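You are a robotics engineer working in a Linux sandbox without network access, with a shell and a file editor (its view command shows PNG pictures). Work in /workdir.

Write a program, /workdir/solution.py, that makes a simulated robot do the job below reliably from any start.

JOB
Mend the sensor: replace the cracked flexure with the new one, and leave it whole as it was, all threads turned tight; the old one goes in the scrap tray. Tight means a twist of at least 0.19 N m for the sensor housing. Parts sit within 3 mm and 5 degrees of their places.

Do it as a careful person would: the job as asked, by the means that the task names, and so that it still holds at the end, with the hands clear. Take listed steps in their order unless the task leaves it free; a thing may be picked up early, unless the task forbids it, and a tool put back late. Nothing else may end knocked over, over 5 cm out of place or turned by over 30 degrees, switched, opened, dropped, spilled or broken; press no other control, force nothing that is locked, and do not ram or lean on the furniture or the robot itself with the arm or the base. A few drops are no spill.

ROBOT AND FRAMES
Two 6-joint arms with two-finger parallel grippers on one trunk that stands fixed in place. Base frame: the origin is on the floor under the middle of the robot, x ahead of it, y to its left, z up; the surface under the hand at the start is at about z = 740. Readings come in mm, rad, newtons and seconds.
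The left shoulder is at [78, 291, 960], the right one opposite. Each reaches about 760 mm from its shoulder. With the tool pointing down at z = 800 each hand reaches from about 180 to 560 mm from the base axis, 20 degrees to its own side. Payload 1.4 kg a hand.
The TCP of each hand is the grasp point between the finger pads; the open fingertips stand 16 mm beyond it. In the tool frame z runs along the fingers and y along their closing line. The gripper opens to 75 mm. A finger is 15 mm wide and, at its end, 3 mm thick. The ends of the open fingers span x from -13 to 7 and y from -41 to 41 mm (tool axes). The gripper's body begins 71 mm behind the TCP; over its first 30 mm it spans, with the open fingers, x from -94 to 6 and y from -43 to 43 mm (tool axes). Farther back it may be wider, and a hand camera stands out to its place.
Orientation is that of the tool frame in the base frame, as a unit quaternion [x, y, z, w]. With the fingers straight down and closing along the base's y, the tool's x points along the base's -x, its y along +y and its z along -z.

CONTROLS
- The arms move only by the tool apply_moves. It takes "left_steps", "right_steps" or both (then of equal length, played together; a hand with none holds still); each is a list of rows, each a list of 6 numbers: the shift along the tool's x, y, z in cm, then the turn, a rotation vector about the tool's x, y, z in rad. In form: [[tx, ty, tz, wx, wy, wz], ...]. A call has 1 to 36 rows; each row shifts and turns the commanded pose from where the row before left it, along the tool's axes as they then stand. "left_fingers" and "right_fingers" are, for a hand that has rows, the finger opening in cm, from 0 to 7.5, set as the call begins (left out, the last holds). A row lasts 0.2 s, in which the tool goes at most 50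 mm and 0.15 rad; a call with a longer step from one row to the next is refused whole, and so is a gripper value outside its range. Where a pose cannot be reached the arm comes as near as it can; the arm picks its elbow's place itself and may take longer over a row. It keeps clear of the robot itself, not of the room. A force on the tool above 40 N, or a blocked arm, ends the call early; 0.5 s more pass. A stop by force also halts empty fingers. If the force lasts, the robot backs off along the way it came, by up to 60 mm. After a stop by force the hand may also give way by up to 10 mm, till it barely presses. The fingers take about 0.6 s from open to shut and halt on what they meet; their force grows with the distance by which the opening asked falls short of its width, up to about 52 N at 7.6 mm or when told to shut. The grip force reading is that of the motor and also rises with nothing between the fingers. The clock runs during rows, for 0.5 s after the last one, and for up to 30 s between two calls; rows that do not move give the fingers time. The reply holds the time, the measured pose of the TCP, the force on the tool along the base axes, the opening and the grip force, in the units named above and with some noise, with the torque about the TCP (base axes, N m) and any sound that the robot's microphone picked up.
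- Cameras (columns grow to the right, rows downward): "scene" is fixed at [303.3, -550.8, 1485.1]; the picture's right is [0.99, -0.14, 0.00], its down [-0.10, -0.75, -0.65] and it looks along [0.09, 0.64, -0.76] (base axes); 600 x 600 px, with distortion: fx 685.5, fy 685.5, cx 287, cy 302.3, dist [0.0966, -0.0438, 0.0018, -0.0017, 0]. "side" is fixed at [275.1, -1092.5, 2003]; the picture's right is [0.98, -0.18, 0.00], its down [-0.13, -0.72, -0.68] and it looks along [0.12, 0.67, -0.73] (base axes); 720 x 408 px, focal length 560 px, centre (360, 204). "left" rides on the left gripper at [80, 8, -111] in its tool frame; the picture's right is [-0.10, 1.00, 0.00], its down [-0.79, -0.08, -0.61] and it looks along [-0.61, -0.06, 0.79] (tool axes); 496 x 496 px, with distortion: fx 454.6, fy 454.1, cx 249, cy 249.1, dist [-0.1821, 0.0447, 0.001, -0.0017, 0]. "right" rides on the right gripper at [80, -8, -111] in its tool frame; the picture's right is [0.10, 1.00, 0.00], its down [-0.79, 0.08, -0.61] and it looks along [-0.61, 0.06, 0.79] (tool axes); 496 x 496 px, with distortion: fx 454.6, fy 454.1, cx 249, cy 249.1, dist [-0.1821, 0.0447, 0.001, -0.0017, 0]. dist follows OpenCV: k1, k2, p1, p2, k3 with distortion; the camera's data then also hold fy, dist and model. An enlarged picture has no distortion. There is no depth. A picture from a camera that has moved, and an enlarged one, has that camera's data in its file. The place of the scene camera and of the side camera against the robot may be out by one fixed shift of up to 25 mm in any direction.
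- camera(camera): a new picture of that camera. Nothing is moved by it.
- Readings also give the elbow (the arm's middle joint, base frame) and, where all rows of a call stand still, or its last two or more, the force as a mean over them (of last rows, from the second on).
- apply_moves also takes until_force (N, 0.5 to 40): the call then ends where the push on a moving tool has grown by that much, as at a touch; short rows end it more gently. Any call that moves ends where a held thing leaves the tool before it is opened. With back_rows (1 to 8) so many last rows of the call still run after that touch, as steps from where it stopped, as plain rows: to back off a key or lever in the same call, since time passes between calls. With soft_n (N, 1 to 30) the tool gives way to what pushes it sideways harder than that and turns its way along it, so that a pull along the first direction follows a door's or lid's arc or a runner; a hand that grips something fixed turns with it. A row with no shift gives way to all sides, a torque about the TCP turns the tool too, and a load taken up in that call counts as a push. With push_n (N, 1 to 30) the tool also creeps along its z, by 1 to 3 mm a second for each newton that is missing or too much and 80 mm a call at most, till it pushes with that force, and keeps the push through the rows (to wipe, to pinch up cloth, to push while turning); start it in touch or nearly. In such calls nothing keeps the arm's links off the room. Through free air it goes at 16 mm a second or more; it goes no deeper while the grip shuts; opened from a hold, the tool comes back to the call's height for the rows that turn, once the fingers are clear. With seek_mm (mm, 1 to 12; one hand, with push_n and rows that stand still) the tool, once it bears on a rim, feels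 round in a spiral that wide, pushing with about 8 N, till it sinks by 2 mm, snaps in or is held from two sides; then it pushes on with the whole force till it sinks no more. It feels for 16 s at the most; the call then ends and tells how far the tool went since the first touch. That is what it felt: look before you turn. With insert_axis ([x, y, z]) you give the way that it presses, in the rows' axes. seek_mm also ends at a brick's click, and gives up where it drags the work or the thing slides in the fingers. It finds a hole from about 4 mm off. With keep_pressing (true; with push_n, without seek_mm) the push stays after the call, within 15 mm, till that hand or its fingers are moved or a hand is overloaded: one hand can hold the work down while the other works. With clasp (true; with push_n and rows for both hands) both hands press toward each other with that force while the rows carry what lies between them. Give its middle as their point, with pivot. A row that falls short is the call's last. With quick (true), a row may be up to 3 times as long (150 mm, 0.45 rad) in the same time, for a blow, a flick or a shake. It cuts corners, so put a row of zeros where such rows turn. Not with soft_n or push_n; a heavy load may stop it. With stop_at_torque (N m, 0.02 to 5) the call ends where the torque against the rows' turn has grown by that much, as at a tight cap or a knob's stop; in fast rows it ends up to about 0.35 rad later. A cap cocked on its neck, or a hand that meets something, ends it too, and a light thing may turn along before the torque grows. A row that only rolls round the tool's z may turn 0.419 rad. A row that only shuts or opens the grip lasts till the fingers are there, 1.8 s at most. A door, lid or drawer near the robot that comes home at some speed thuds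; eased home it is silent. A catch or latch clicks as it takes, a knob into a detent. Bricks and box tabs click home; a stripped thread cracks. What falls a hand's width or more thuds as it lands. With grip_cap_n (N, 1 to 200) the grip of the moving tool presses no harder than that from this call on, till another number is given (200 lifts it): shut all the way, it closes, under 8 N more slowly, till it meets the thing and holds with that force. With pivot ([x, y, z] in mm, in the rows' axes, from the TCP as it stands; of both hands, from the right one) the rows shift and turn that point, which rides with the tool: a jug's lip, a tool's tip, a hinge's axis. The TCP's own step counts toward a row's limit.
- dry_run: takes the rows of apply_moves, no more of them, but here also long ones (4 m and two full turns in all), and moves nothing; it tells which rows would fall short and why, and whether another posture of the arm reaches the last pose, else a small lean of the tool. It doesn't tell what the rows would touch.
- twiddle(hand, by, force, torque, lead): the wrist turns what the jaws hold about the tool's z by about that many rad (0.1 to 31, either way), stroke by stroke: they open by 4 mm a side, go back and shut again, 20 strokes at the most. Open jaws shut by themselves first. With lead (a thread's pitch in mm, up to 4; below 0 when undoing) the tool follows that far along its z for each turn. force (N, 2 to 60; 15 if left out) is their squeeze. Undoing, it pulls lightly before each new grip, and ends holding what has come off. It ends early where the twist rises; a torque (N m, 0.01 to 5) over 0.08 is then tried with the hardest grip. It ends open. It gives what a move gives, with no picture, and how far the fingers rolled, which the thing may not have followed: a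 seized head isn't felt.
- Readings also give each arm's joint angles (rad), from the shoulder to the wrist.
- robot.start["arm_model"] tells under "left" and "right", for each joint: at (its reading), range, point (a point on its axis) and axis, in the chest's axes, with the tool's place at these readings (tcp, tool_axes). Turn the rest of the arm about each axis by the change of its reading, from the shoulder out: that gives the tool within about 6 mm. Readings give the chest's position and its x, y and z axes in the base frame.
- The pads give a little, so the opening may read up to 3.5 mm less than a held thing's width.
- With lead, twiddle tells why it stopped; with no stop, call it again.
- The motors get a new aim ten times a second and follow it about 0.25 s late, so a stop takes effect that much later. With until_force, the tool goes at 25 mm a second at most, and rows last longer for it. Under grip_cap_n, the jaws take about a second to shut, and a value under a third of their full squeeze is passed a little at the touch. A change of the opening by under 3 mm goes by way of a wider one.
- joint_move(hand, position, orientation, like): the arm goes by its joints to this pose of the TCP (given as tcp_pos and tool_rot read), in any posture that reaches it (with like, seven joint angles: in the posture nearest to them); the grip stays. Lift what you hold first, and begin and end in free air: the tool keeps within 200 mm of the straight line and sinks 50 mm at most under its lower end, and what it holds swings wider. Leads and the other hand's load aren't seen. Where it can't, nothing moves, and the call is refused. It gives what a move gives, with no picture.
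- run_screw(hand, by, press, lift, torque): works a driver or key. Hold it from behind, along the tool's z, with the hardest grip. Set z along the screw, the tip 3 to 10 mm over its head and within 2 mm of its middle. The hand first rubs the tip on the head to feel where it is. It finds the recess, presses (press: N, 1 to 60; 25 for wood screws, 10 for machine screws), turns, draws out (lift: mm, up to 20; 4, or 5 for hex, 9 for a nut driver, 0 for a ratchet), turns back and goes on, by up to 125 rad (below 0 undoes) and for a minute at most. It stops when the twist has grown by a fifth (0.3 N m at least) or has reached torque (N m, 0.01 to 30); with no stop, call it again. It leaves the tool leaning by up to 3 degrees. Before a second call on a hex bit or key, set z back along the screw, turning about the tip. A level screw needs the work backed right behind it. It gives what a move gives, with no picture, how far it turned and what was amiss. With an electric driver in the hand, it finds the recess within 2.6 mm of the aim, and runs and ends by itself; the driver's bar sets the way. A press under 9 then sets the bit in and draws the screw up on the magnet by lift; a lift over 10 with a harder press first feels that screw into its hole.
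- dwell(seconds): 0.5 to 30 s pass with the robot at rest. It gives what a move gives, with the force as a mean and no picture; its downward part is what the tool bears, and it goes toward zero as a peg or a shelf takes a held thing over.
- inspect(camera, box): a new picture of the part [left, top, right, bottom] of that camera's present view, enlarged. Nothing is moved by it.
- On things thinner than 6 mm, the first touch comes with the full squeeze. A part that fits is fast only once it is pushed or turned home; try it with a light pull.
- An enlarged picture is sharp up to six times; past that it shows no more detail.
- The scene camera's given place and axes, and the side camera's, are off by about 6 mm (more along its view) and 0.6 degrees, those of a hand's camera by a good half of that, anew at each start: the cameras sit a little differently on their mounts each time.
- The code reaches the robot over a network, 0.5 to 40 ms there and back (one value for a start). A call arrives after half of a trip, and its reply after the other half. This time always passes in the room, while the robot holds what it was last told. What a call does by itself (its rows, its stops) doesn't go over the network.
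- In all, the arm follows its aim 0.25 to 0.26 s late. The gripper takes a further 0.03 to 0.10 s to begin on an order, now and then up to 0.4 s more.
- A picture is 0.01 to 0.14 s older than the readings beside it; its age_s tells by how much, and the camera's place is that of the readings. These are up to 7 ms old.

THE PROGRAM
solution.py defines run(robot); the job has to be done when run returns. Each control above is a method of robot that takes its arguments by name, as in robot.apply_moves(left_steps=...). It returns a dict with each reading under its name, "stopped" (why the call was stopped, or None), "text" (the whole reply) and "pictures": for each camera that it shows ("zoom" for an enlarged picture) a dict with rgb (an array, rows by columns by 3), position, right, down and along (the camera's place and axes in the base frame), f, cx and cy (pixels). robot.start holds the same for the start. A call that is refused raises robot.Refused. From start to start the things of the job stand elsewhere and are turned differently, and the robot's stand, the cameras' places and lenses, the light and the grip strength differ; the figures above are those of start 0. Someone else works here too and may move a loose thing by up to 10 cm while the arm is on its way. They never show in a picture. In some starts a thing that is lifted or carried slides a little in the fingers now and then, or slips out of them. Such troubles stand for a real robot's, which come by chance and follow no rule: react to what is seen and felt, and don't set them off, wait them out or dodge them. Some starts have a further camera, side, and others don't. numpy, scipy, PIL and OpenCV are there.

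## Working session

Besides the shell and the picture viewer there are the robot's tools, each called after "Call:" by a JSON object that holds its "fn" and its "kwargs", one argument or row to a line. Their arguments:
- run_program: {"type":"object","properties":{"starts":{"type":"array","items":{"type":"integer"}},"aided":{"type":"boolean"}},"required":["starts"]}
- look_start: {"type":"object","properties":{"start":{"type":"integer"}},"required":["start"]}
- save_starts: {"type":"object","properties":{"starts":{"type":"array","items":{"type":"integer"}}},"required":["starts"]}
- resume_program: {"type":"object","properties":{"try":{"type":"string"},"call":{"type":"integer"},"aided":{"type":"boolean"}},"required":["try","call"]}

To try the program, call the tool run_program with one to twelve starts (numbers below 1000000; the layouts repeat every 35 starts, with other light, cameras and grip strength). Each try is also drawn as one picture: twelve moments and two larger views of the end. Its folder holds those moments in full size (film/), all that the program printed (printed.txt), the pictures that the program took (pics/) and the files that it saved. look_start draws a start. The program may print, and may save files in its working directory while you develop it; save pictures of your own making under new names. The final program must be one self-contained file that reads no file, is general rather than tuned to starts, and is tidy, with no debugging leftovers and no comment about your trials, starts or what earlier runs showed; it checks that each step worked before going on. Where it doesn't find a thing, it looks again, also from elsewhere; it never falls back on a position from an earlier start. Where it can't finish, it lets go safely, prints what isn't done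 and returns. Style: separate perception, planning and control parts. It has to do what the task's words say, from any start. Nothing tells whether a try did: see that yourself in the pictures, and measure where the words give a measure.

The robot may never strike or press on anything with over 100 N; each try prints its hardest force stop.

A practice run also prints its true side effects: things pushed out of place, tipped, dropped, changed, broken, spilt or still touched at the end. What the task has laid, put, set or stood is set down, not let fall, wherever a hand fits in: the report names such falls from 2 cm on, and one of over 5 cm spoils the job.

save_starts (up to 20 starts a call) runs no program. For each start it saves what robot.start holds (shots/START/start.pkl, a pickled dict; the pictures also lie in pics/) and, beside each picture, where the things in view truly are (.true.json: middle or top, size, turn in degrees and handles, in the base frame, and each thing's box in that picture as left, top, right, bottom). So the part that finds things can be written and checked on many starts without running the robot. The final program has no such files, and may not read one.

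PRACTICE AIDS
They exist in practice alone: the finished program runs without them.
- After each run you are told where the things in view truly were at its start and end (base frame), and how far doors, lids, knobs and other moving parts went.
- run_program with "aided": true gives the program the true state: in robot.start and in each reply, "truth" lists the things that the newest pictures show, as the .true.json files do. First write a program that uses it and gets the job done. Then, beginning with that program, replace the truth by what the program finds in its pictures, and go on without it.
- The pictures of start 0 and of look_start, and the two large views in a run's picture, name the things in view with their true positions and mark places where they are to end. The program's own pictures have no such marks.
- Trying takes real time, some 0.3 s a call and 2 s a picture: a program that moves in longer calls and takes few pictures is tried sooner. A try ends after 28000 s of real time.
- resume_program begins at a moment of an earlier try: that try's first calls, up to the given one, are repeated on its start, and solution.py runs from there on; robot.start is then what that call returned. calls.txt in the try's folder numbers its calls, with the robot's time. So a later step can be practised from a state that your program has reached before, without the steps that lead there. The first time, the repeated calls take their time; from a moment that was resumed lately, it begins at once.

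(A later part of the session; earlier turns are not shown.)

```bash
cd /workdir && ls -la . src dev old runs && cat b.sh && cat src/a_geometry.py
```

```text
.:
total 68
drwxr-xr-x  9 agent agent  4096 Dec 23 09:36 .
drwxr-xr-x 22 root  root   4096 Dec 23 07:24 ..
-rwxr-xr-x  1 agent agent    83 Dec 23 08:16 b.sh
drwxr-xr-x  2 agent agent  4096 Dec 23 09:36 dev
drwxr-xr-x  3 agent agent  4096 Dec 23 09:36 old
drwxr-xr-x  2 agent agent  4096 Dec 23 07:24 pics
drwxr-xr-x 19 agent agent  4096 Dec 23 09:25 runs
drwxr-xr-x 22 agent agent  4096 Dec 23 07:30 shots
-rw-r--r--  1 agent agent 28046 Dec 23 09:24 solution.py
drwxr-xr-x  2 agent agent  4096 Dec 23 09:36 src
drwxr-xr-x  3 agent agent  4096 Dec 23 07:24 start0

dev:
total 172
drwxr-xr-x 2 agent agent  4096 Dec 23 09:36 .
drwxr-xr-x 9 agent agent  4096 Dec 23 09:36 ..
-rw-r--r-- 1 agent agent 56126 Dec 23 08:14 armobs.pkl
-rw-r--r-- 1 agent agent  2025 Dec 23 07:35 base.py
-rw-r--r-- 1 agent agent  4422 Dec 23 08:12 cal_finger.py
-rw-r--r-- 1 agent agent  1877 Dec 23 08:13 cal_plate.py
-rw-r--r-- 1 agent agent  1853 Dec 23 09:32 col.py
-rw-r--r-- 1 agent agent  1153 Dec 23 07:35 e1.py
-rw-r--r-- 1 agent agent  1686 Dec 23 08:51 e10.py
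-rw-r--r-- 1 agent agent   926 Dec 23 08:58 e11.py
-rw-r--r-- 1 agent agent   990 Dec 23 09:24 e12.py
-rw-r--r-- 1 agent agent  1217 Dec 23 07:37 e2.py
-rw-r--r-- 1 agent agent  1372 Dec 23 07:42 e3.py
-rw-r--r-- 1 agent agent  2168 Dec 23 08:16 e4.py
-rw-r--r-- 1 agent agent   718 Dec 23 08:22 e5.py
-rw-r--r-- 1 agent agent   911 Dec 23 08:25 e6.py
-rw-r--r-- 1 agent agent   798 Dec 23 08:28 e7.py
-rw-r--r-- 1 agent agent  1152 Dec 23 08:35 e8.py
-rw-r--r-- 1 agent agent  1493 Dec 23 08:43 e9.py
-rw-r--r-- 1 agent agent  1647 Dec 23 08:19 ex.py
-rw-r--r-- 1 agent agent  1919 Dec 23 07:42 kin0.py
-rw-r--r-- 1 agent agent   801 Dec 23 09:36 lib.py
-rw-r--r-- 1 agent agent  1418 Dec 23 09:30 meas.py
-rw-r--r-- 1 agent agent   630 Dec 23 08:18 mont.py
-rw-r--r-- 1 agent agent  6817 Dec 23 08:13 mounts.pkl
-rw-r--r-- 1 agent agent  1944 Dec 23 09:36 t1.py
-rw-r--r-- 1 agent agent  8029 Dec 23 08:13 vis0.py

old:
total 20
drwxr-xr-x 3 agent agent 4096 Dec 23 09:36 .
drwxr-xr-x 9 agent agent 4096 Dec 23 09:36 ..
-rw-r--r-- 1 agent agent 4113 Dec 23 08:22 c_control_old.py
drwxr-xr-x 2 agent agent 4096 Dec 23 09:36 src1

runs:
total 76
drwxr-xr-x 19 agent agent 4096 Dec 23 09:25 .
drwxr-xr-x  9 agent agent 4096 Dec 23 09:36 ..
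drwxr-xr-x  4 agent agent 4096 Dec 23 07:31 002_start0
drwxr-xr-x  4 agent agent 4096 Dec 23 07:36 003_start0
drwxr-xr-x  4 agent agent 4096 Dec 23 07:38 004_start0
drwxr-xr-x  4 agent agent 4096 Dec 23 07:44 005_start0
drwxr-xr-x  4 agent agent 4096 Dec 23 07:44 005_start1
drwxr-xr-x  4 agent agent 4096 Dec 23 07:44 005_start14
drwxr-xr-x  4 agent agent 4096 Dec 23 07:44 005_start2
drwxr-xr-x  6 agent agent 4096 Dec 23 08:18 006_start0
drwxr-xr-x  6 agent agent 4096 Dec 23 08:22 007_start0
drwxr-xr-x  6 agent agent 4096 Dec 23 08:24 008_start0
drwxr-xr-x  6 agent agent 4096 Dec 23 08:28 009_start0
drwxr-xr-x  6 agent agent 4096 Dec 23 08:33 010_start0
drwxr-xr-x  6 agent agent 4096 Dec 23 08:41 011_start0
drwxr-xr-x  6 agent agent 4096 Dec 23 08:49 012_start0
drwxr-xr-x  6 agent agent 4096 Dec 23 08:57 013_start0
drwxr-xr-x  4 agent agent 4096 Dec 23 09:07 014_start0
drwxr-xr-x  6 agent agent 4096 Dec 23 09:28 015_start0

src:
total 52
drwxr-xr-x 2 agent agent  4096 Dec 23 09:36 .
drwxr-xr-x 9 agent agent  4096 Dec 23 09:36 ..
-rw-r--r-- 1 agent agent  9358 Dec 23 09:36 a_geometry.py
-rw-r--r-- 1 agent agent  4777 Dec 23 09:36 b_parts.py
-rw-r--r-- 1 agent agent 19168 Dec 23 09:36 c_vision.py
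-rw-r--r-- 1 agent agent  3005 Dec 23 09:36 z_debug.py
#!/bin/bash
cat src/a_*.py src/b_*.py src/c_*.py src/z_debug.py "$@" > solution.py
"""Mend the force sensor: take it apart, swap the flexure, put it together again.

Lengths are in mm, angles in rad, poses are 4 x 4 matrices. The work frame is the
robot's base frame, pinned to the sensor's base plate as the hand cameras see it.
"""
import itertools

import cv2
import numpy as np
from scipy.spatial.transform import Rotation


class Trouble(Exception):
    """A step did not work."""


# ======================================================================== geometry

UP = np.array([0.0, 0.0, 1.0])


def rot(w):
    return Rotation.from_rotvec(w).as_matrix()


def rotvec(R):
    return Rotation.from_matrix(R).as_rotvec()


def pose(p=(0, 0, 0), R=np.eye(3)):
    T = np.eye(4)
    T[:3, :3], T[:3, 3] = R, p
    return T


def upright(p, yaw=0.0):
    return pose(p, rot(yaw * UP))


def inv(T):
    return pose(-T[:3, :3].T @ T[:3, 3], T[:3, :3].T)


def apply(T, points):
    return np.asarray(points, float) @ T[:3, :3].T + T[:3, 3]


def unit(v):
    return v / np.maximum(np.linalg.norm(v, axis=-1, keepdims=True), 1e-12)


def norm(v):
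    return float(np.linalg.norm(v))


def wrap(angle, period=2 * np.pi):
    return (angle + period / 2) % period - period / 2


def yaw_of(T):
    return np.arctan2(-T[..., 0, 1], T[..., 1, 1])


def lean_of(T):
    return np.arccos(np.clip(T[2, 2], -1, 1))


def apart(A, B):
    """Level distance between two poses."""
    return norm(A[:2, 3] - B[:2, 3])


def raised(T, dz):
    return pose(dz * UP) @ T


def at_height(T, z):
    return raised(T, z - T[2, 3])


def spun(T, angle):
    """T, turned about its own z."""
    return T @ upright((0, 0, 0), angle)


def offset(A, B):
    """Shift and turn that lead from pose A to pose B, in the work frame's axes."""
    return np.r_[B[:3, 3] - A[:3, 3], rotvec(B[:3, :3] @ A[:3, :3].T)]


def displaced(T, d):
    T = np.array(T, float)
    T[..., :3, 3] += d[..., :3]
    T[..., :3, :3] = rot(d[..., 3:]) @ T[..., :3, :3]
    return T


def tool_pose(p, yaw, pitch=0.0):
    """Fingers down, closing line level; pitch leans the fingertips away from the camera."""
    return pose(p, rot(yaw * UP) @ rot([0, -pitch, 0]) @ np.diag([-1.0, 1.0, -1.0]))


def circle(radius, count):
    a = (np.arange(count) + 0.5) * 2 * np.pi / count
    return radius * np.c_[np.cos(a), np.sin(a), 0 * a]


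def slab(start, way, low, high):
    way = np.where(np.abs(way) < 1e-9, 1e-9, way)
    a, b = (low - start) / way, (high - start) / way
    return np.minimum(a, b), np.maximum(a, b)


def beyond(excess):
    """Signed distance from a solid, given by how much a point exceeds each of its bounds."""
    return np.linalg.norm(np.maximum(excess, 0), axis=-1) + np.minimum(excess.max(-1), 0)


def across(points, out, eye):
    """Normals of a level edge that are square to the line of sight; out is its normal in the level."""
    N = unit(np.cross(np.cross(UP, out), points - eye))
    return N * np.sign((N * out).sum(1))[:, None]


class Box:
    """A flat block with rounded edges."""

    def __init__(self, low, high, bevel=0.0):
        self.low, self.high, self.bevel = np.array(low, float), np.array(high, float), bevel

    def distance(self, points, widen=0.0):
        return beyond(np.maximum(self.low - points, points - self.high) - [widen, widen, 0])

    def entry(self, eye, ways, grow=0.0):
        """Where each ray eye + t * way enters the solid (inf if it misses)."""
        a, b = slab(eye, ways, self.low - grow, self.high + grow)
        return np.where(a.max(1) < b.min(1), a.max(1), np.inf)

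    def outline(self, eye, step=2.5):
        """Points and outward normals of the outline as seen from eye."""
        low, high, points, normals = self.low + self.bevel, self.high - self.bevel, [], []
        for k, sign in itertools.product((0, 1), (-1, 1)):
            along = np.arange(self.low[1 - k] + 2, self.high[1 - k] - 1.99, step)
            P = np.zeros((len(along), 3))
            P[:, 1 - k], P[:, k] = along, high[k] if sign > 0 else low[k]
            P[:, 2] = low[2] if (eye[k] - P[0, k]) * sign > 0 else high[2]
            N = across(P, np.tile(sign * np.eye(3)[k], (len(P), 1)), eye)
            points.append(P + self.bevel * N)
            normals.append(N)
        return np.vstack(points), np.vstack(normals)


class Cylinder:
    """An upright cylinder."""

    def __init__(self, radius, low, high, xy=(0, 0)):
        self.radius, self.low, self.high, self.xy = radius, low, high, np.array(xy, float)

    def shifted(self, dz):
        return Cylinder(self.radius, self.low + dz, self.high + dz, self.xy)

    def hull(self, grow=0.0):
        rim = circle(self.radius + grow, 16)
        return np.vstack([rim + [*self.xy, self.low - grow], rim + [*self.xy, self.high + grow]])

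    def distance(self, points, widen=0.0):
        out, z = np.linalg.norm(points[..., :2] - self.xy, axis=-1), points[..., 2]
        return beyond(np.stack([out - self.radius - widen, np.maximum(self.low - z, z - self.high)], -1))

    def entry(self, eye, ways, grow=0.0):
        o = eye[:2] - self.xy
        A, B = np.maximum((ways[:, :2] ** 2).sum(1), 1e-12), ways[:, :2] @ o
        D = B * B - A * (o @ o - (self.radius + grow) ** 2)
        root = np.sqrt(np.maximum(D, 0))
        a, b = slab(eye[2], ways[:, 2], self.low - grow, self.high + grow)
        a, b = np.maximum(a, (-B - root) / A), np.minimum(b, (root - B) / A)
        return np.where((D > 0) & (a < b), a, np.inf)

    def sides(self, eye, step=2.0):
        """Points and outward normals of the two straight outlines."""
        o = eye[:2] - self.xy
        z = np.arange(self.low + 1, self.high - 0.99, step) if norm(o) > 1.05 * self.radius else np.zeros(0)
        half = np.arccos(min(1.0, self.radius / max(norm(o), 1e-9)))
        a = np.repeat(np.arctan2(o[1], o[0]) + np.array([-half, half]), len(z))
        N = np.c_[np.cos(a), np.sin(a), 0 * a]
        return N * self.radius + np.c_[np.tile(self.xy, (len(a), 1)), np.tile(z, 2)], N


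def in_sight(points, eye, solids, grow=0.0, reach=1.0):
    """Which points no solid hides; with reach=inf, which have none behind them either."""
    free = np.ones(len(points), bool)
    for solid in solids:
        free &= solid.entry(eye, points - eye, grow) >= reach
    return free


class Chain:
    """Kinematics of one arm."""

    def __init__(self, start, side):
        model = start["arm_model"][side]
        chest = pose(start["chest position"], np.array(start["chest axes"]).T)
        self.used = [k for k, axis in enumerate(model["axis"]) if norm(axis) > 0.5]
        self.at, self.limits = np.array(model["at"])[self.used], np.array(model["range"])[self.used]
        self.points = apply(chest, np.array(model["point"])[self.used])
        self.axes = unit(np.array(model["axis"])[self.used] @ chest[:3, :3].T)
        self.tool = chest @ pose(model["tcp"], rot(rotvec(np.array(model["tool_axes"]).T)))
        self.sense = np.sign(self.axes[0, 2])

    def forward(self, q):
        """Tool axes, tool place and Jacobian for each row of joint angles."""
        R, shift, axes, points = np.tile(np.eye(3), (len(q), 1, 1)), np.zeros((len(q), 3)), [], []
        for k in range(6):
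            axes.append(R @ self.axes[k])
            points.append(R @ self.points[k] + shift)
            R = R @ rot((q[:, k] - self.at[k])[:, None] * self.axes[k])
            shift = points[-1] - R @ self.points[k]
        p, axes, points = R @ self.tool[:3, 3] + shift, np.stack(axes, 1), np.stack(points, 1)
        jacobian = np.concatenate([np.cross(axes, p[:, None] - points), axes], 2).transpose(0, 2, 1)
        return R @ self.tool[:3, :3], p, jacobian

    def inverse(self, poses, near=None):
        """Joint angles for each pose, and how far they miss it."""
        if near is None:
            way = poses[:, :3, 3] - self.points[0]
            bearing = np.arctan2(way[:, 1], way[:, 0])
            q = np.tile([0, 0.7, 1.3, 1.1, 1.57, 0], (len(poses), 1))
            q[:, 0], q[:, 5] = self.sense * bearing, self.sense * wrap(bearing - yaw_of(poses))
        else:
            q = near.copy()
        weight = np.array([1, 1, 1, 200, 200, 200.0])
        for _ in range(9 if near is None else 4):
            R, p, J = self.forward(q)
            turn = rotvec(poses[:, :3, :3] @ R.transpose(0, 2, 1))
            miss, J = np.c_[poses[:, :3, 3] - p, turn] * weight, J * weight[:, None]
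            Jt = J.transpose(0, 2, 1)
            step = np.linalg.solve(Jt @ J + 30 * np.eye(6), Jt @ miss[..., None])[..., 0]
            q += step / np.maximum(1, np.abs(step).max(1, keepdims=True) / 0.4)
            q[:, 2] = np.maximum(q[:, 2], 0.3)
        return q, np.linalg.norm(miss, axis=1)

    def margin(self, q):
        """Distance of the nearest joint from its limit, or of the elbow from nearly straight."""
        low = np.where(np.arange(6) == 2, 0.4, self.limits[:, 0])
        return np.minimum(q - low, self.limits[:, 1] - q).min(1)

    def sensitivity(self, q):
        """How offsets of the joints, of the tool and of the arm's foot displace the tool."""
        R, p, J = self.forward(q)
        tool, foot = np.zeros((len(q), 6, 6)), np.tile(np.eye(6), (len(q), 1, 1))
        tool[:, :3, :3] = tool[:, 3:, 3:] = R
        foot[:, :3, 3:] = np.cross(np.eye(3), p[:, None] - [400, 0, 800]).transpose(0, 2, 1)
        return np.concatenate([J, tool, foot], 2)
```

```bash
cd /workdir && cat src/b_parts.py && cat src/c_vision.py
```

```text
# =========================================================================== things

TABLE = 740.0
PIN_SPACING = 19.4
PIN_TOP = 76.0
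THREAD_LENGTH, THREAD_PITCH = 4.6, 1.5


def round_mark(radius, z, xy=(0, 0)):
    """Points and outward normals of a level circle."""
    out = circle(1.0, int(np.clip(radius * 3, 14, 80)))
    return out * radius + [*xy, z], out


def polygon_mark(corners, z, step=1.8):
    """Points and outward normals of a level polygon whose corners go round to the left."""
    corners, points, normals = np.c_[corners, np.full(len(corners), z)], [], []
    for a, b in zip(corners, np.roll(corners, -1, 0)):
        count = max(1, int(norm(b - a) / step))
        points.append(a + (np.arange(count)[:, None] + 0.5) / count * (b - a))
        normals.append(np.tile(unit(np.cross(b - a, UP)), (count, 1)))
    return np.vstack(points), np.vstack(normals)


def joined(marks):
    return np.vstack([m[0] for m in marks]), np.vstack([m[1] for m in marks])


def rectangle(x, y, centre=(0, 0)):
    return np.array([(x, y), (-x, y), (-x, -y), (x, -y)]) + centre


class Part:
    """A part of the sensor, with its origin in the middle of its underside.

    seat is its height over the table when fitted, body the cylinder that the fingers take,
    tip how high over the origin the fingertips end, marks the edges on the body's top.
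    """

    def __init__(self, name, seat, colour, body, marks, tip=2.5, more=(), pinned=False):
        self.name, self.seat, self.colour, self.body, self.tip, self.pinned = name, seat, colour, body, tip, pinned
        self.solids, self.marks = [body, *more], marks
        self.height = max(solid.high for solid in self.solids)


def ring(name, seat, colour, height, bore, pattern=()):
    holes = [round_mark(2.8, height, (0, side * PIN_SPACING)) for side in (-1, 1)]
    marks = [round_mark(bore, height), *holes, *(polygon_mark(corners, height) for corners in pattern)]
    return Part(name, seat, colour, Cylinder(24.95, 0, height), marks, pinned=True)


WINDOW = np.array([(7.3, 1.9), (14.6, 1.9), (10.6, 10.6), (1.9, 14.6), (1.9, 7.3)])
WINDOWS = [WINDOW @ rot(k * np.pi / 2 * UP)[:2, :2] for k in range(4)]
GAUGES = [rectangle(2, 3, centre) for centre in rectangle(10.5, 5)]

OLD = ring("cracked flexure", 32, "warm", 12, 4.6, WINDOWS)
NEW = ring("new flexure", 32, "plain", 12, 4.6, WINDOWS)
SPACER = ring("brass spacer", 44, "warm", 10, 14.3)
GAUGE = ring("gauge board", 54, "green", 12, 7.2, GAUGES)
CLAMP = ring("pressure ring", 66, "plain", 10, 14.3)
HOUSING = Part("housing", 24, "blue", Cylinder(29, 0, 58.3), [round_mark(5.9, 58.3)], tip=33)
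STYLUS = Part("stylus", 36, "red", Cylinder(9, 46.5, 60.5), [], tip=49.5,
              more=[Cylinder(4, 0, 46.5), Cylinder(2, 60.5, 91)])
BALL = np.array([0, 0, 87.0])
AS_FOUND = [OLD, SPACER, GAUGE, CLAMP, HOUSING, STYLUS]
MENDED = [NEW, SPACER, GAUGE, CLAMP, HOUSING, STYLUS]

# The base's frame lies on the table, with y through its two tabs and its two pins.
PLATE = [Box((-50, -50, 0), (50, 50, 11.8), 0.9), Box((-11.85, 45, 0), (11.85, 72.65, 3.7), 0.6),
         Box((-11.85, -72.65, 0), (11.85, -45, 3.7), 0.6)]
PLATE_OUTLINE = [(50, -50), (50, 50), (12, 50), (12, 72.5), (-12, 72.5), (-12, 50),
                 (-50, 50), (-50, -50), (-12, -50), (-12, -72.5), (12, -72.5), (12, -50)]
COLLAR = Cylinder(29, 12, 24)
CORE = [Cylinder(25.3, 24, 31.8), *(Cylinder(2, 32, PIN_TOP - 2, (0, side * PIN_SPACING)) for side in (-1, 1))]

TRAY_FLOOR = 4.0
TRAY = [Box((-55, -55, 0), (55, 55, TRAY_FLOOR)), Box((-55, -55, 0), (-51, 55, 25)), Box((51, -55, 0), (55, 55, 25)),
        Box((-55, -55, 0), (55, -51, 25)), Box((-55, 51, 0), (55, 55, 25))]
SPARES = Box((-85, -45, 0), (85, 45, 6))
SOCKET, SOCKET_BORE, SOCKET_OFFSET = Cylinder(8.5, 0, 30), 5.4, 45.0


def stacked(parts, origin):
    """The solids and marks of parts that sit as in the sensor, measured from the height origin."""
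    if HOUSING in parts:
        parts = parts[parts.index(HOUSING):]
    solids = [solid.shifted(part.seat - origin) for part in parts for solid in part.solids]
    marks = [(P + (part.seat - origin) * UP, out) for part in parts for P, out in part.marks]
    return solids, marks


class Pile:
    """One part, or several on top of each other, and the pose of the lowest."""

    def __init__(self, parts, T):
        self.parts, self.T, self.foot = list(parts), T, parts[0]
        self.solids, self.marks = stacked(self.parts, self.foot.seat)
        self.height = max(solid.high for solid in self.solids)
        self.width = 2 * self.foot.body.radius
        self.opening = min(75.0, self.width + 16)
        self.name = " + ".join(part.name for part in parts)

    def hull(self, grow=0.0):
        return np.vstack([solid.hull(grow) for solid in self.solids])


# ====================================================================== perception

class View:
    """A picture with its lens; place is the camera's pose in the work frame."""

    def __init__(self, picture):
        self.rgb = np.asarray(picture["rgb"])
        self.size = np.array(self.rgb.shape[1::-1])
        axes = np.array([picture["right"], picture["down"], picture["along"]], float).T
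        self.place = pose(picture["position"], rot(rotvec(axes)))
        self.focal = np.array([picture["f"], picture.get("fy", picture["f"])], float)
        self.centre = np.array([picture["cx"], picture["cy"]], float) - 0.5
        self.dist = np.array(picture.get("dist", [0] * 5), float)
        self.image = cv2.GaussianBlur(np.sqrt(self.rgb.astype(np.float32) / 255), (0, 0), 0.7)
        self.blocked = np.zeros(self.rgb.shape[:2], np.uint8)

    def pixels(self, Q):
        """Pixels of points in the camera's frame."""
        depth = np.maximum(Q[..., 2], 1e-3)
        x, y = Q[..., 0] / depth, Q[..., 1] / depth
        r = np.minimum(x * x + y * y, 1.2)
        k1, k2, p1, p2, k3 = self.dist
        gain = 1 + r * (k1 + r * (k2 + r * k3))
        bent = [x * gain + 2 * p1 * x * y + p2 * (r + 2 * x * x), y * gain + p1 * (r + 2 * y * y) + 2 * p2 * x * y]
        return np.clip(np.stack(bent, -1) * self.focal + self.centre, -2e4, 2e4)

    def project(self, points):
        """Pixels of points in the work frame."""
        return self.pixels(apply(inv(self.place), points))

    def shows(self, uv):
        """Which pixels lie in the picture and are not blocked."""
        inside = (uv > 3).all(-1) & (uv < self.size - 4).all(-1)
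        ij = np.clip(np.round(uv), 0, self.size - 1).astype(int)
        return inside & (self.blocked[ij[..., 1], ij[..., 0]] == 0)

    def block(self, points):
        """Rule out the part of the picture that a convex body with these corners covers."""
        cv2.fillConvexPoly(self.blocked, cv2.convexHull(self.project(points).astype(np.int32)), 1)

    def sample(self, uv):
        uv = uv.astype(np.float32)
        return cv2.remap(self.image, uv[..., 0], uv[..., 1], cv2.INTER_LINEAR, borderMode=cv2.BORDER_REPLICATE)

    def from_above(self, centre, half, step):
        """The level through centre, redrawn as seen from above: its points, their colours, which are seen."""
        line = np.arange(-(half // step), half // step + 1) * step
        points = np.stack(np.meshgrid(line, line, [0], indexing="ij"), -1)[:, :, 0] + np.asarray(centre, float)
        uv = self.project(points)
        return points, self.sample(uv), self.shows(uv)

    def edge_near(self, uv, normals, polarity, reach):
        """Distance along each normal to the best edge, and that edge's contrast."""
        count = int(np.ceil(reach * 2)) + 3
        steps = np.arange(-count, count + 1) * 0.5
        grid, along = uv[:, None] + steps[None, :, None] * normals[:, None], normals[:, None, ::-1] * [-1, 1]
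        profile = sum(self.sample(grid + a * along) for a in (-1.5, 0, 1.5)) / 3
        slope, steps = profile[:, 2:] - profile[:, :-2], steps[1:-1]
        size = np.where(slope.sum(2) * polarity[:, None] < 0, 0, np.linalg.norm(slope, axis=2) / np.sqrt(3))
        peak = np.zeros(size.shape, bool)
        peak[:, 1:-1] = (size[:, 1:-1] >= size[:, :-2]) & (size[:, 1:-1] > size[:, 2:])
        best = np.argmax(peak * size * np.exp(-(steps / reach) ** 2), 1).clip(1, len(steps) - 2)
        rows = np.arange(len(best))
        a, b, c = size[rows, best - 1], size[rows, best], size[rows, best + 1]
        between = np.clip(0.25 * (a - c) / np.minimum(a - 2 * b + c, -1e-9), -0.5, 0.5)
        return steps[best] + between, b * peak[rows, best]


# ---- edge models: each maps the eye, in the model's frame, to edge points, their outward
# normals and their polarity (1: brighter outside, 0: either)

def edge_set(groups):
    """Join groups of (points, normals, polarity, which of them count)."""
    return (np.vstack([P[keep] for P, _, _, keep in groups]), np.vstack([N[keep] for _, N, _, keep in groups]),
            np.concatenate([np.full(int(keep.sum()), float(sign)) for _, _, sign, keep in groups]))


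def round_model(solids, marks=(), screens=(), boxes=()):
    """Cylinders with marks on them; screens hide edges, boxes are dark against the table."""
    rims = {}
    for solid in solids:
        for z in (solid.high - 0.2, solid.low + 0.2) if solid.radius > 3 else ():
            rims.setdefault((round(solid.radius / 2 - 0.1), round(z)), round_mark(solid.radius - 0.15, z, solid.xy))
    level, out = joined([*rims.values(), *marks])

    def model(eye):
        P, N = joined([(level, across(level, out, eye)), *(solid.sides(eye) for solid in solids)])
        groups = [(P, N, 0, in_sight(P, eye, solids, -0.45) & in_sight(P, eye, screens, 0.5))]
        for box in boxes:
            P, N = box.outline(eye)
            others = [*solids, *screens, *(b for b in boxes if b is not box)]
            groups.append((P, N, 1, in_sight(P, eye, others, 1.5, np.inf)))
        return edge_set(groups)
    return model


def base_model(tower, unsure=()):
    """The base with the parts on it; the unsure ones only hide what lies behind them."""
    sure = [part for part in tower if part not in unsure]
    screens = [Cylinder(solid.radius + 1, solid.low, solid.high + 6) for solid in stacked(list(unsure), 0)[0]]
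    solids, marks = stacked(sure, 0) if HOUSING not in unsure else ([], [])
    return round_model([COLLAR, *([] if HOUSING in tower else CORE), *solids], marks, screens, PLATE)


FINGER_EDGES = [((3.9, 0, 16), (-3.5, 0, 16), 5, (0, -1, 0)), ((-6.2, 0, 14.8), (-20.9, 0, -2.4), 16, (0, -1, 0)),
                ((6, 3.27, 12.9), (6, 7.3, -9.2), 12, (0, 1, 0)), ((5.6, 0.8, 16.2), (5.8, 1.8, 16.4), 3, (0, 0, 1))]
FINGER_HULLS = [[(7, -0.5, 17.5), (-6, -0.5, 17.5), (7, 3.6, 17.5), (7, 9, -13), (7, -0.5, -13), (-31, -0.5, -13)],
                [(7, 8.5, -11), (7, -0.5, -11), (-29, -0.5, -11), (7, 33, -62), (7, -0.5, -62), (-72, -0.5, -62)]]
PALM = [(x, y, z) for x in (-90, 8) for y in (-50, 50) for z in (-62, -70)]


def on_finger(points, gap, side):
    return (np.asarray(points, float) + [0, gap / 2, 0]) * [1, side, 1]


def finger_model(gap):
    def model(eye):
        groups = []
        for side, (a, b, count, out) in itertools.product((-1, 1), FINGER_EDGES):
            P = on_finger(np.linspace(a, b, count), gap, side)
            N = unit(np.cross(P[-1] - P[0], P - eye))
            groups.append((P, N * np.sign(N @ (np.array(out) * [1, side, 1]))[:, None], 1, np.ones(count, bool)))
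        return edge_set(groups)
    return model


def block_gripper(view, tool, gap):
    for side, hull in itertools.product((-1, 1), FINGER_HULLS):
        view.block(apply(tool, on_finger(hull, gap, side)))
    view.block(apply(tool, PALM))


# ---- fitting a model to a picture

def spread(*deviations):
    return np.diag(np.square(deviations))


class Fit:
    """Pose T of a model in the work frame, found by drawing its edges onto the picture's.

    The guess holds with the covariance doubt (three shifts, three turns about the point pivot,
    in the model's axes). share tells how many of the edges in view were found.
    """

    def __init__(self, view, model, guess, doubt, reaches, pivot=(0, 0, 0), start=np.zeros(6)):
        pivot, prior, camera = np.array(pivot, float), np.linalg.inv(doubt), inv(view.place)
        self.T, self.share, self.count, self.cov = self.stepped(guess, start, pivot), 0.0, 0, doubt
        slack = max(0.8, 0.33 * view.focal[0] / max(50.0, norm(apply(camera @ guess, pivot))))
        for reach in np.array(reaches) * slack / 0.8:
            P, uv, normals, polarity = self.edges(view, model)
            if len(P) < 12:
                return
            shift, contrast = view.edge_near(uv, normals, polarity, reach)
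            found, trust = uv + shift[:, None] * normals, np.clip((contrast - 0.004) / 0.016, 0, 1)
            for scale in np.maximum(reach * np.array([0.5, 0.4, 0.3]), 0.6 * slack):
                local = camera @ self.T
                Q = apply(local, P)
                uv = view.pixels(Q)
                miss = ((found - uv) * normals).sum(1)
                G = ((view.pixels(Q + 0.01 * local[:3, :3].T[:, None]) - uv) * normals).sum(2).T / 0.01
                J, weight = np.c_[G, np.cross(P - pivot, G)], trust / (1 + (miss / scale) ** 2) ** 2 / scale ** 2
                drift = inv(guess) @ self.T
                H = J.T @ (J * weight[:, None]) + prior
                pull = prior @ np.r_[apply(drift, pivot) - pivot, rotvec(drift[:3, :3])]
                self.T = self.stepped(self.T, np.linalg.solve(H, J.T @ (weight * miss) - pull), pivot)
        good = (np.abs(((found - view.project(apply(self.T, P))) * normals).sum(1)) < slack) & (trust > 0.15)
        self.share, self.count, self.cov = good.mean(), int(good.sum()), np.linalg.inv(H)
        self.points, self.good = P, good  #D

    @staticmethod
    def stepped(T, step, pivot):
        return T @ pose(step[:3] + pivot, rot(step[3:])) @ pose(-pivot)

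    @property
    def merit(self):
        return self.count * self.share ** 2

    def edges(self, view, model):
        local = inv(view.place) @ self.T
        P, N, polarity = model(inv(local)[:3, 3])
        Q, M = apply(local, P), N @ local[:3, :3].T
        uv = view.pixels(Q)
        normals = unit(view.pixels(Q + 0.1 * unit(np.cross(M, Q))) - uv)[:, ::-1] * [1, -1]
        normals *= np.sign(((view.pixels(Q + 0.1 * M) - uv) * normals).sum(1))[:, None]
        seen = view.shows(uv) & (Q[:, 2] > 10)
        return P[seen], uv[seen], normals[seen], polarity[seen]


NARROW, WIDE = (4, 3, 2, 1.5, 1.5), (14, 10, 7, 5, 3, 2, 1.5, 1.5)


def best_of(fits):
    return max(fits, key=lambda fit: fit.merit, default=None)


def best_fit(view, model, guess, doubt, pivot=(0, 0, 0), tries=8, enough=0.85):
    """Fit from the guess and from poses scattered round it, until one explains the picture well."""
    rng = np.random.default_rng(0)
    best = best_of([Fit(view, model, guess, doubt, reaches, pivot) for reaches in (NARROW, WIDE)])
    for _ in range(tries):
        if best.share > enough:
            break
        start = 0.7 * rng.multivariate_normal(np.zeros(6), doubt)
        best = best_of([best, Fit(view, model, guess, doubt, WIDE[1:], pivot, start)])
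    return best


def fit_mount(view, mount, gap):
    """The tool as its own camera sees it, from the outline of the open fingers."""
    doubt, tool = spread(4, 4, 4, 0.003, 0.003, 0.003), view.place @ inv(mount)
    return best_of([Fit(view, finger_model(gap), tool, doubt, WIDE[2:], mount[:3, 3], np.r_[shift, 0, 0, 0])
                    for shift in itertools.product((-5, 0, 5), (-4, 0, 4), (-4, 4))])


# ---- colours

def hues(colours):
    """log(red / green) and log(blue / green)."""
    level = np.log(colours ** 2 + 0.008)
    return level[..., 0] - level[..., 1], level[..., 2] - level[..., 1]


def coloured(colours, name):
    red, blue = hues(colours)
    kinds = {"red": red > 0.65, "blue": (red < -0.2) & (blue > 0.1), "green": (red < -0.12) & (blue <= 0.1),
             "warm": (red > 0.12) & (red <= 0.65) & (blue < -0.38)}
    return kinds[name] if name in kinds else ~np.any(list(kinds.values()), 0)


def colour_share(view, points, name):
    uv = view.project(points)
    uv = uv[view.shows(uv)]
    return coloured(view.sample(uv[None])[0], name).mean() if len(uv) > 3 else np.nan


def colours_match(view, pile, T):
    """Whether each part of the pile shows its colour, were the pile at T."""
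    eye = apply(inv(T), view.place[:3, 3])
    for part in pile.parts:
        body = part.body.shifted(part.seat - pile.foot.seat)
        if part is STYLUS:
            points = circle(1.5, 8) + BALL + (part.seat - pile.foot.seat) * UP
        else:
            points = np.vstack([circle(body.radius, 60) + (body.low + body.high) / 2 * UP,
                                circle(body.radius - 2.5, 40 * part.pinned) + body.high * UP])
            points = points[in_sight(points, eye, pile.solids, -0.45)]
        if colour_share(view, apply(T, points), part.colour) < 0.35:
            return False
    return True


# ---- finding things from a rough idea of where they are

def peaks(score, count, spacing):
    """Indices of the highest, well separated values in a stack of maps."""
    top, found = score.max(0), []
    for _ in range(count):
        i, j = np.unravel_index(np.argmax(top), top.shape)
        found.append((int(np.argmax(score[:, i, j])), i, j, top[i, j]))
        top[max(0, i - spacing):i + spacing, max(0, j - spacing):j + spacing] = -np.inf
    return found


def match_outline(view, mark, centre, half, yaws=(0.0,), step=1.0, count=4):
    """Places and yaws near centre at which the picture has edges like the level outline mark."""
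    P, out = mark
    pad, bins = int(np.abs(P[:, :2]).max() * 1.42 / step) + 2, 12
    points, colours, seen = view.from_above(centre + P[0, 2] * UP, half + pad * step, step)
    slopes = np.stack([cv2.Sobel(colours, cv2.CV_32F, k, 1 - k) for k in (0, 1)], -1) / 8
    slopes = np.take_along_axis(slopes, np.linalg.norm(slopes, axis=3).argmax(2)[..., None, None], 2)[:, :, 0]
    size, angle = np.linalg.norm(slopes, axis=2), np.arctan2(slopes[..., 1], slopes[..., 0])
    size = size / (size + 0.012) * cv2.erode(seen.astype(np.uint8), np.ones((3, 3)))
    maps = [cv2.GaussianBlur((size * np.cos(2 * (angle - k * np.pi / bins))).astype(np.float32), (0, 0), 0.6)
            for k in range(bins)]
    maps = [(m + cv2.dilate(m, np.ones((3, 3)))) / 2 for m in maps]
    width = len(points) - 2 * pad
    score = np.zeros((len(yaws), width, width), np.float32)
    for k, yaw in enumerate(yaws):
        cells = np.round(P @ rot(yaw * UP).T / step).astype(int) + pad
        kinds = np.round((np.arctan2(out[:, 1], out[:, 0]) + yaw) * bins / np.pi).astype(int) % bins
        for (i, j, _), kind in zip(cells, kinds):
            score[k] += maps[kind][i:i + width, j:j + width]
    return [(upright([*points[i + pad, j + pad, :2], centre[2]], yaws[k]), value / len(P))
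            for k, i, j, value in peaks(score, count, int(6 / step) + 1) if value / len(P) > 0.08]


def match_patch(view, colour, size, z, centre, half, step=3.0):
    """Pose on the table of a rectangle of this colour near centre, and how well it matches."""
    points, colours, seen = view.from_above([*centre[:2], z], half + max(size), step)
    votes = np.where(coloured(colours, colour), 1, -1).astype(np.float32) * seen
    line = np.arange(-int(norm(size) / step) - 5, int(norm(size) / step) + 6) * step
    cells = np.stack(np.meshgrid(line, line, indexing="ij"), -1)
    yaws, score = np.arange(0, np.pi / 2 if size[0] == size[1] else np.pi, np.pi / 36), []
    for yaw in yaws:
        excess = (np.abs(cells @ rot(yaw * UP)[:2, :2]) - size).max(-1)
        kernel = np.where(excess < 0, 1, np.where(excess < 15, -1, 0)).astype(np.float32)
        score.append(cv2.filter2D(votes, -1, kernel / np.abs(kernel).sum(), borderType=cv2.BORDER_CONSTANT))
    k, i, j, value = peaks(np.array(score), 1, 1)[0]
    return upright([*points[i, j, :2], TABLE], yaws[k]), value


def find_base(view, tower, yaws, unsure=()):
    """The sensor's base anywhere in the picture, though the camera's place is only roughly known."""
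    middle = view.place[:3, 3] + view.place[:3, 2] * (TABLE + 40 - view.place[2, 3]) / min(view.place[2, 2], -0.5)
    points, colours, seen = view.from_above([*middle[:2], TABLE + 12], 360, 4.0)
    if not seen.any():
        return None
    light = colours.mean(2)
    dark = cv2.blur(((light < 0.8 * np.median(light[seen])) & seen).astype(np.float32), (25, 25))
    around = cv2.blur(((light < 0.8 * np.median(light[seen])) & seen).astype(np.float32), (45, 45))
    model, fits = base_model(tower, unsure), []
    for _, i, j, _ in peaks((dark - around)[None], 3, 20):
        found = [match for dz in (-14, 0, 14) for match in match_outline(
            view, polygon_mark(PLATE_OUTLINE, 8, 4), slid(view, points[i, j], TABLE + dz), 56, yaws, 2.0, 1)]
        for T, _ in sorted(found, key=lambda match: -match[1])[:2]:
            fits.append(best_fit(view, model, T, spread(6, 6, 10, 0.06, 0.06, 0.06), tries=5))
        if fits and best_of(fits).share > 0.8 and best_of(fits).count > 150:
            break
    return best_of(fits)


def slid(view, point, z):
    """The point at height z on the same line of sight."""
    eye = view.place[:3, 3]
    return eye + (point - eye) * (z - eye[2]) / (point[2] - eye[2])


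def fit_pile(view, pile, T, doubt, screens=(), tries=6):
    """Refine the pose T of a pile; the fit counts for nothing if the colours are wrong."""
    body = pile.foot.body
    fit = best_fit(view, round_model(pile.solids, pile.marks, screens), T, doubt, (body.low + body.high) / 2 * UP, tries)
    if not colours_match(view, pile, fit.T):
        fit.share = 0.0
    return fit


def find_pile(view, pile, centre, half, lean=0.03, screens=(), yaw=0.0):
    """A pile that stands within half of centre, its yaw given as near to yaw as its symmetry lets."""
    top = pile.parts[-1]
    face, rise = top.body, top.seat - pile.foot.seat
    rim = round_mark(face.radius - 0.2, face.high + rise)
    pattern = joined([rim, *((P + rise * UP, out) for P, out in top.marks)])
    yaws = yaw + np.arange(-12, 12) * np.pi / 24 if top.pinned else (yaw,)
    fits, doubt = [], spread(4, 4, 5, lean, lean, 0.1)
    for rough, _ in match_outline(view, rim if top.pinned else pattern, centre, half, count=3 if half < 60 else 8):
        for T, _ in match_outline(view, pattern, rough[:3, 3], 3, yaws, count=1):
            if colours_match(view, pile, T):
                turns = (0, wrap(yaw_of(T) + np.pi / 2 - yaw, np.pi) + yaw - yaw_of(T)) if top.pinned else (0,)
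                fits += [fit_pile(view, pile, spun(T, turn), doubt, screens, 2) for turn in turns]
        if fits and best_of(fits).share > 0.85:
            break
    return best_of(fits)


def find_socket(view, centre, half):
    """The socket on the spares board, within half of centre."""
    marks = [round_mark(SOCKET_BORE, SOCKET.high)]
    pattern, model = joined([round_mark(SOCKET.radius, SOCKET.high), *marks]), round_model([SOCKET], marks)
    return best_of([best_fit(view, model, T, spread(3, 3, 4, 0.012, 0.012, 0.01), SOCKET.high * UP, tries=2)
                    for T, _ in match_outline(view, pattern, centre, half, count=3)])


def bare_table(view, centre, half, step):
    """Which cells of a grid round centre the picture shows as plain, empty table."""
    _, colours, seen = view.from_above(centre, half, step)
    colours = cv2.GaussianBlur(colours, (0, 0), 0.6)
    (red, blue), light = hues(colours), np.log(colours.mean(2) + 1e-3)
    beige = seen & (red > 0.02) & (red < 0.4) & (blue < -0.08) & (blue > -0.42)
    if beige.sum() < 100:
        return beige & False
    alike = np.hypot(red - np.median(red[beige]), blue - np.median(blue[beige])) < 0.1
    smooth = cv2.morphologyEx(light, cv2.MORPH_GRADIENT, np.ones((3, 3))) < 0.08
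    return seen & alike & smooth & (light > np.median(light[beige]) - 0.3)
```

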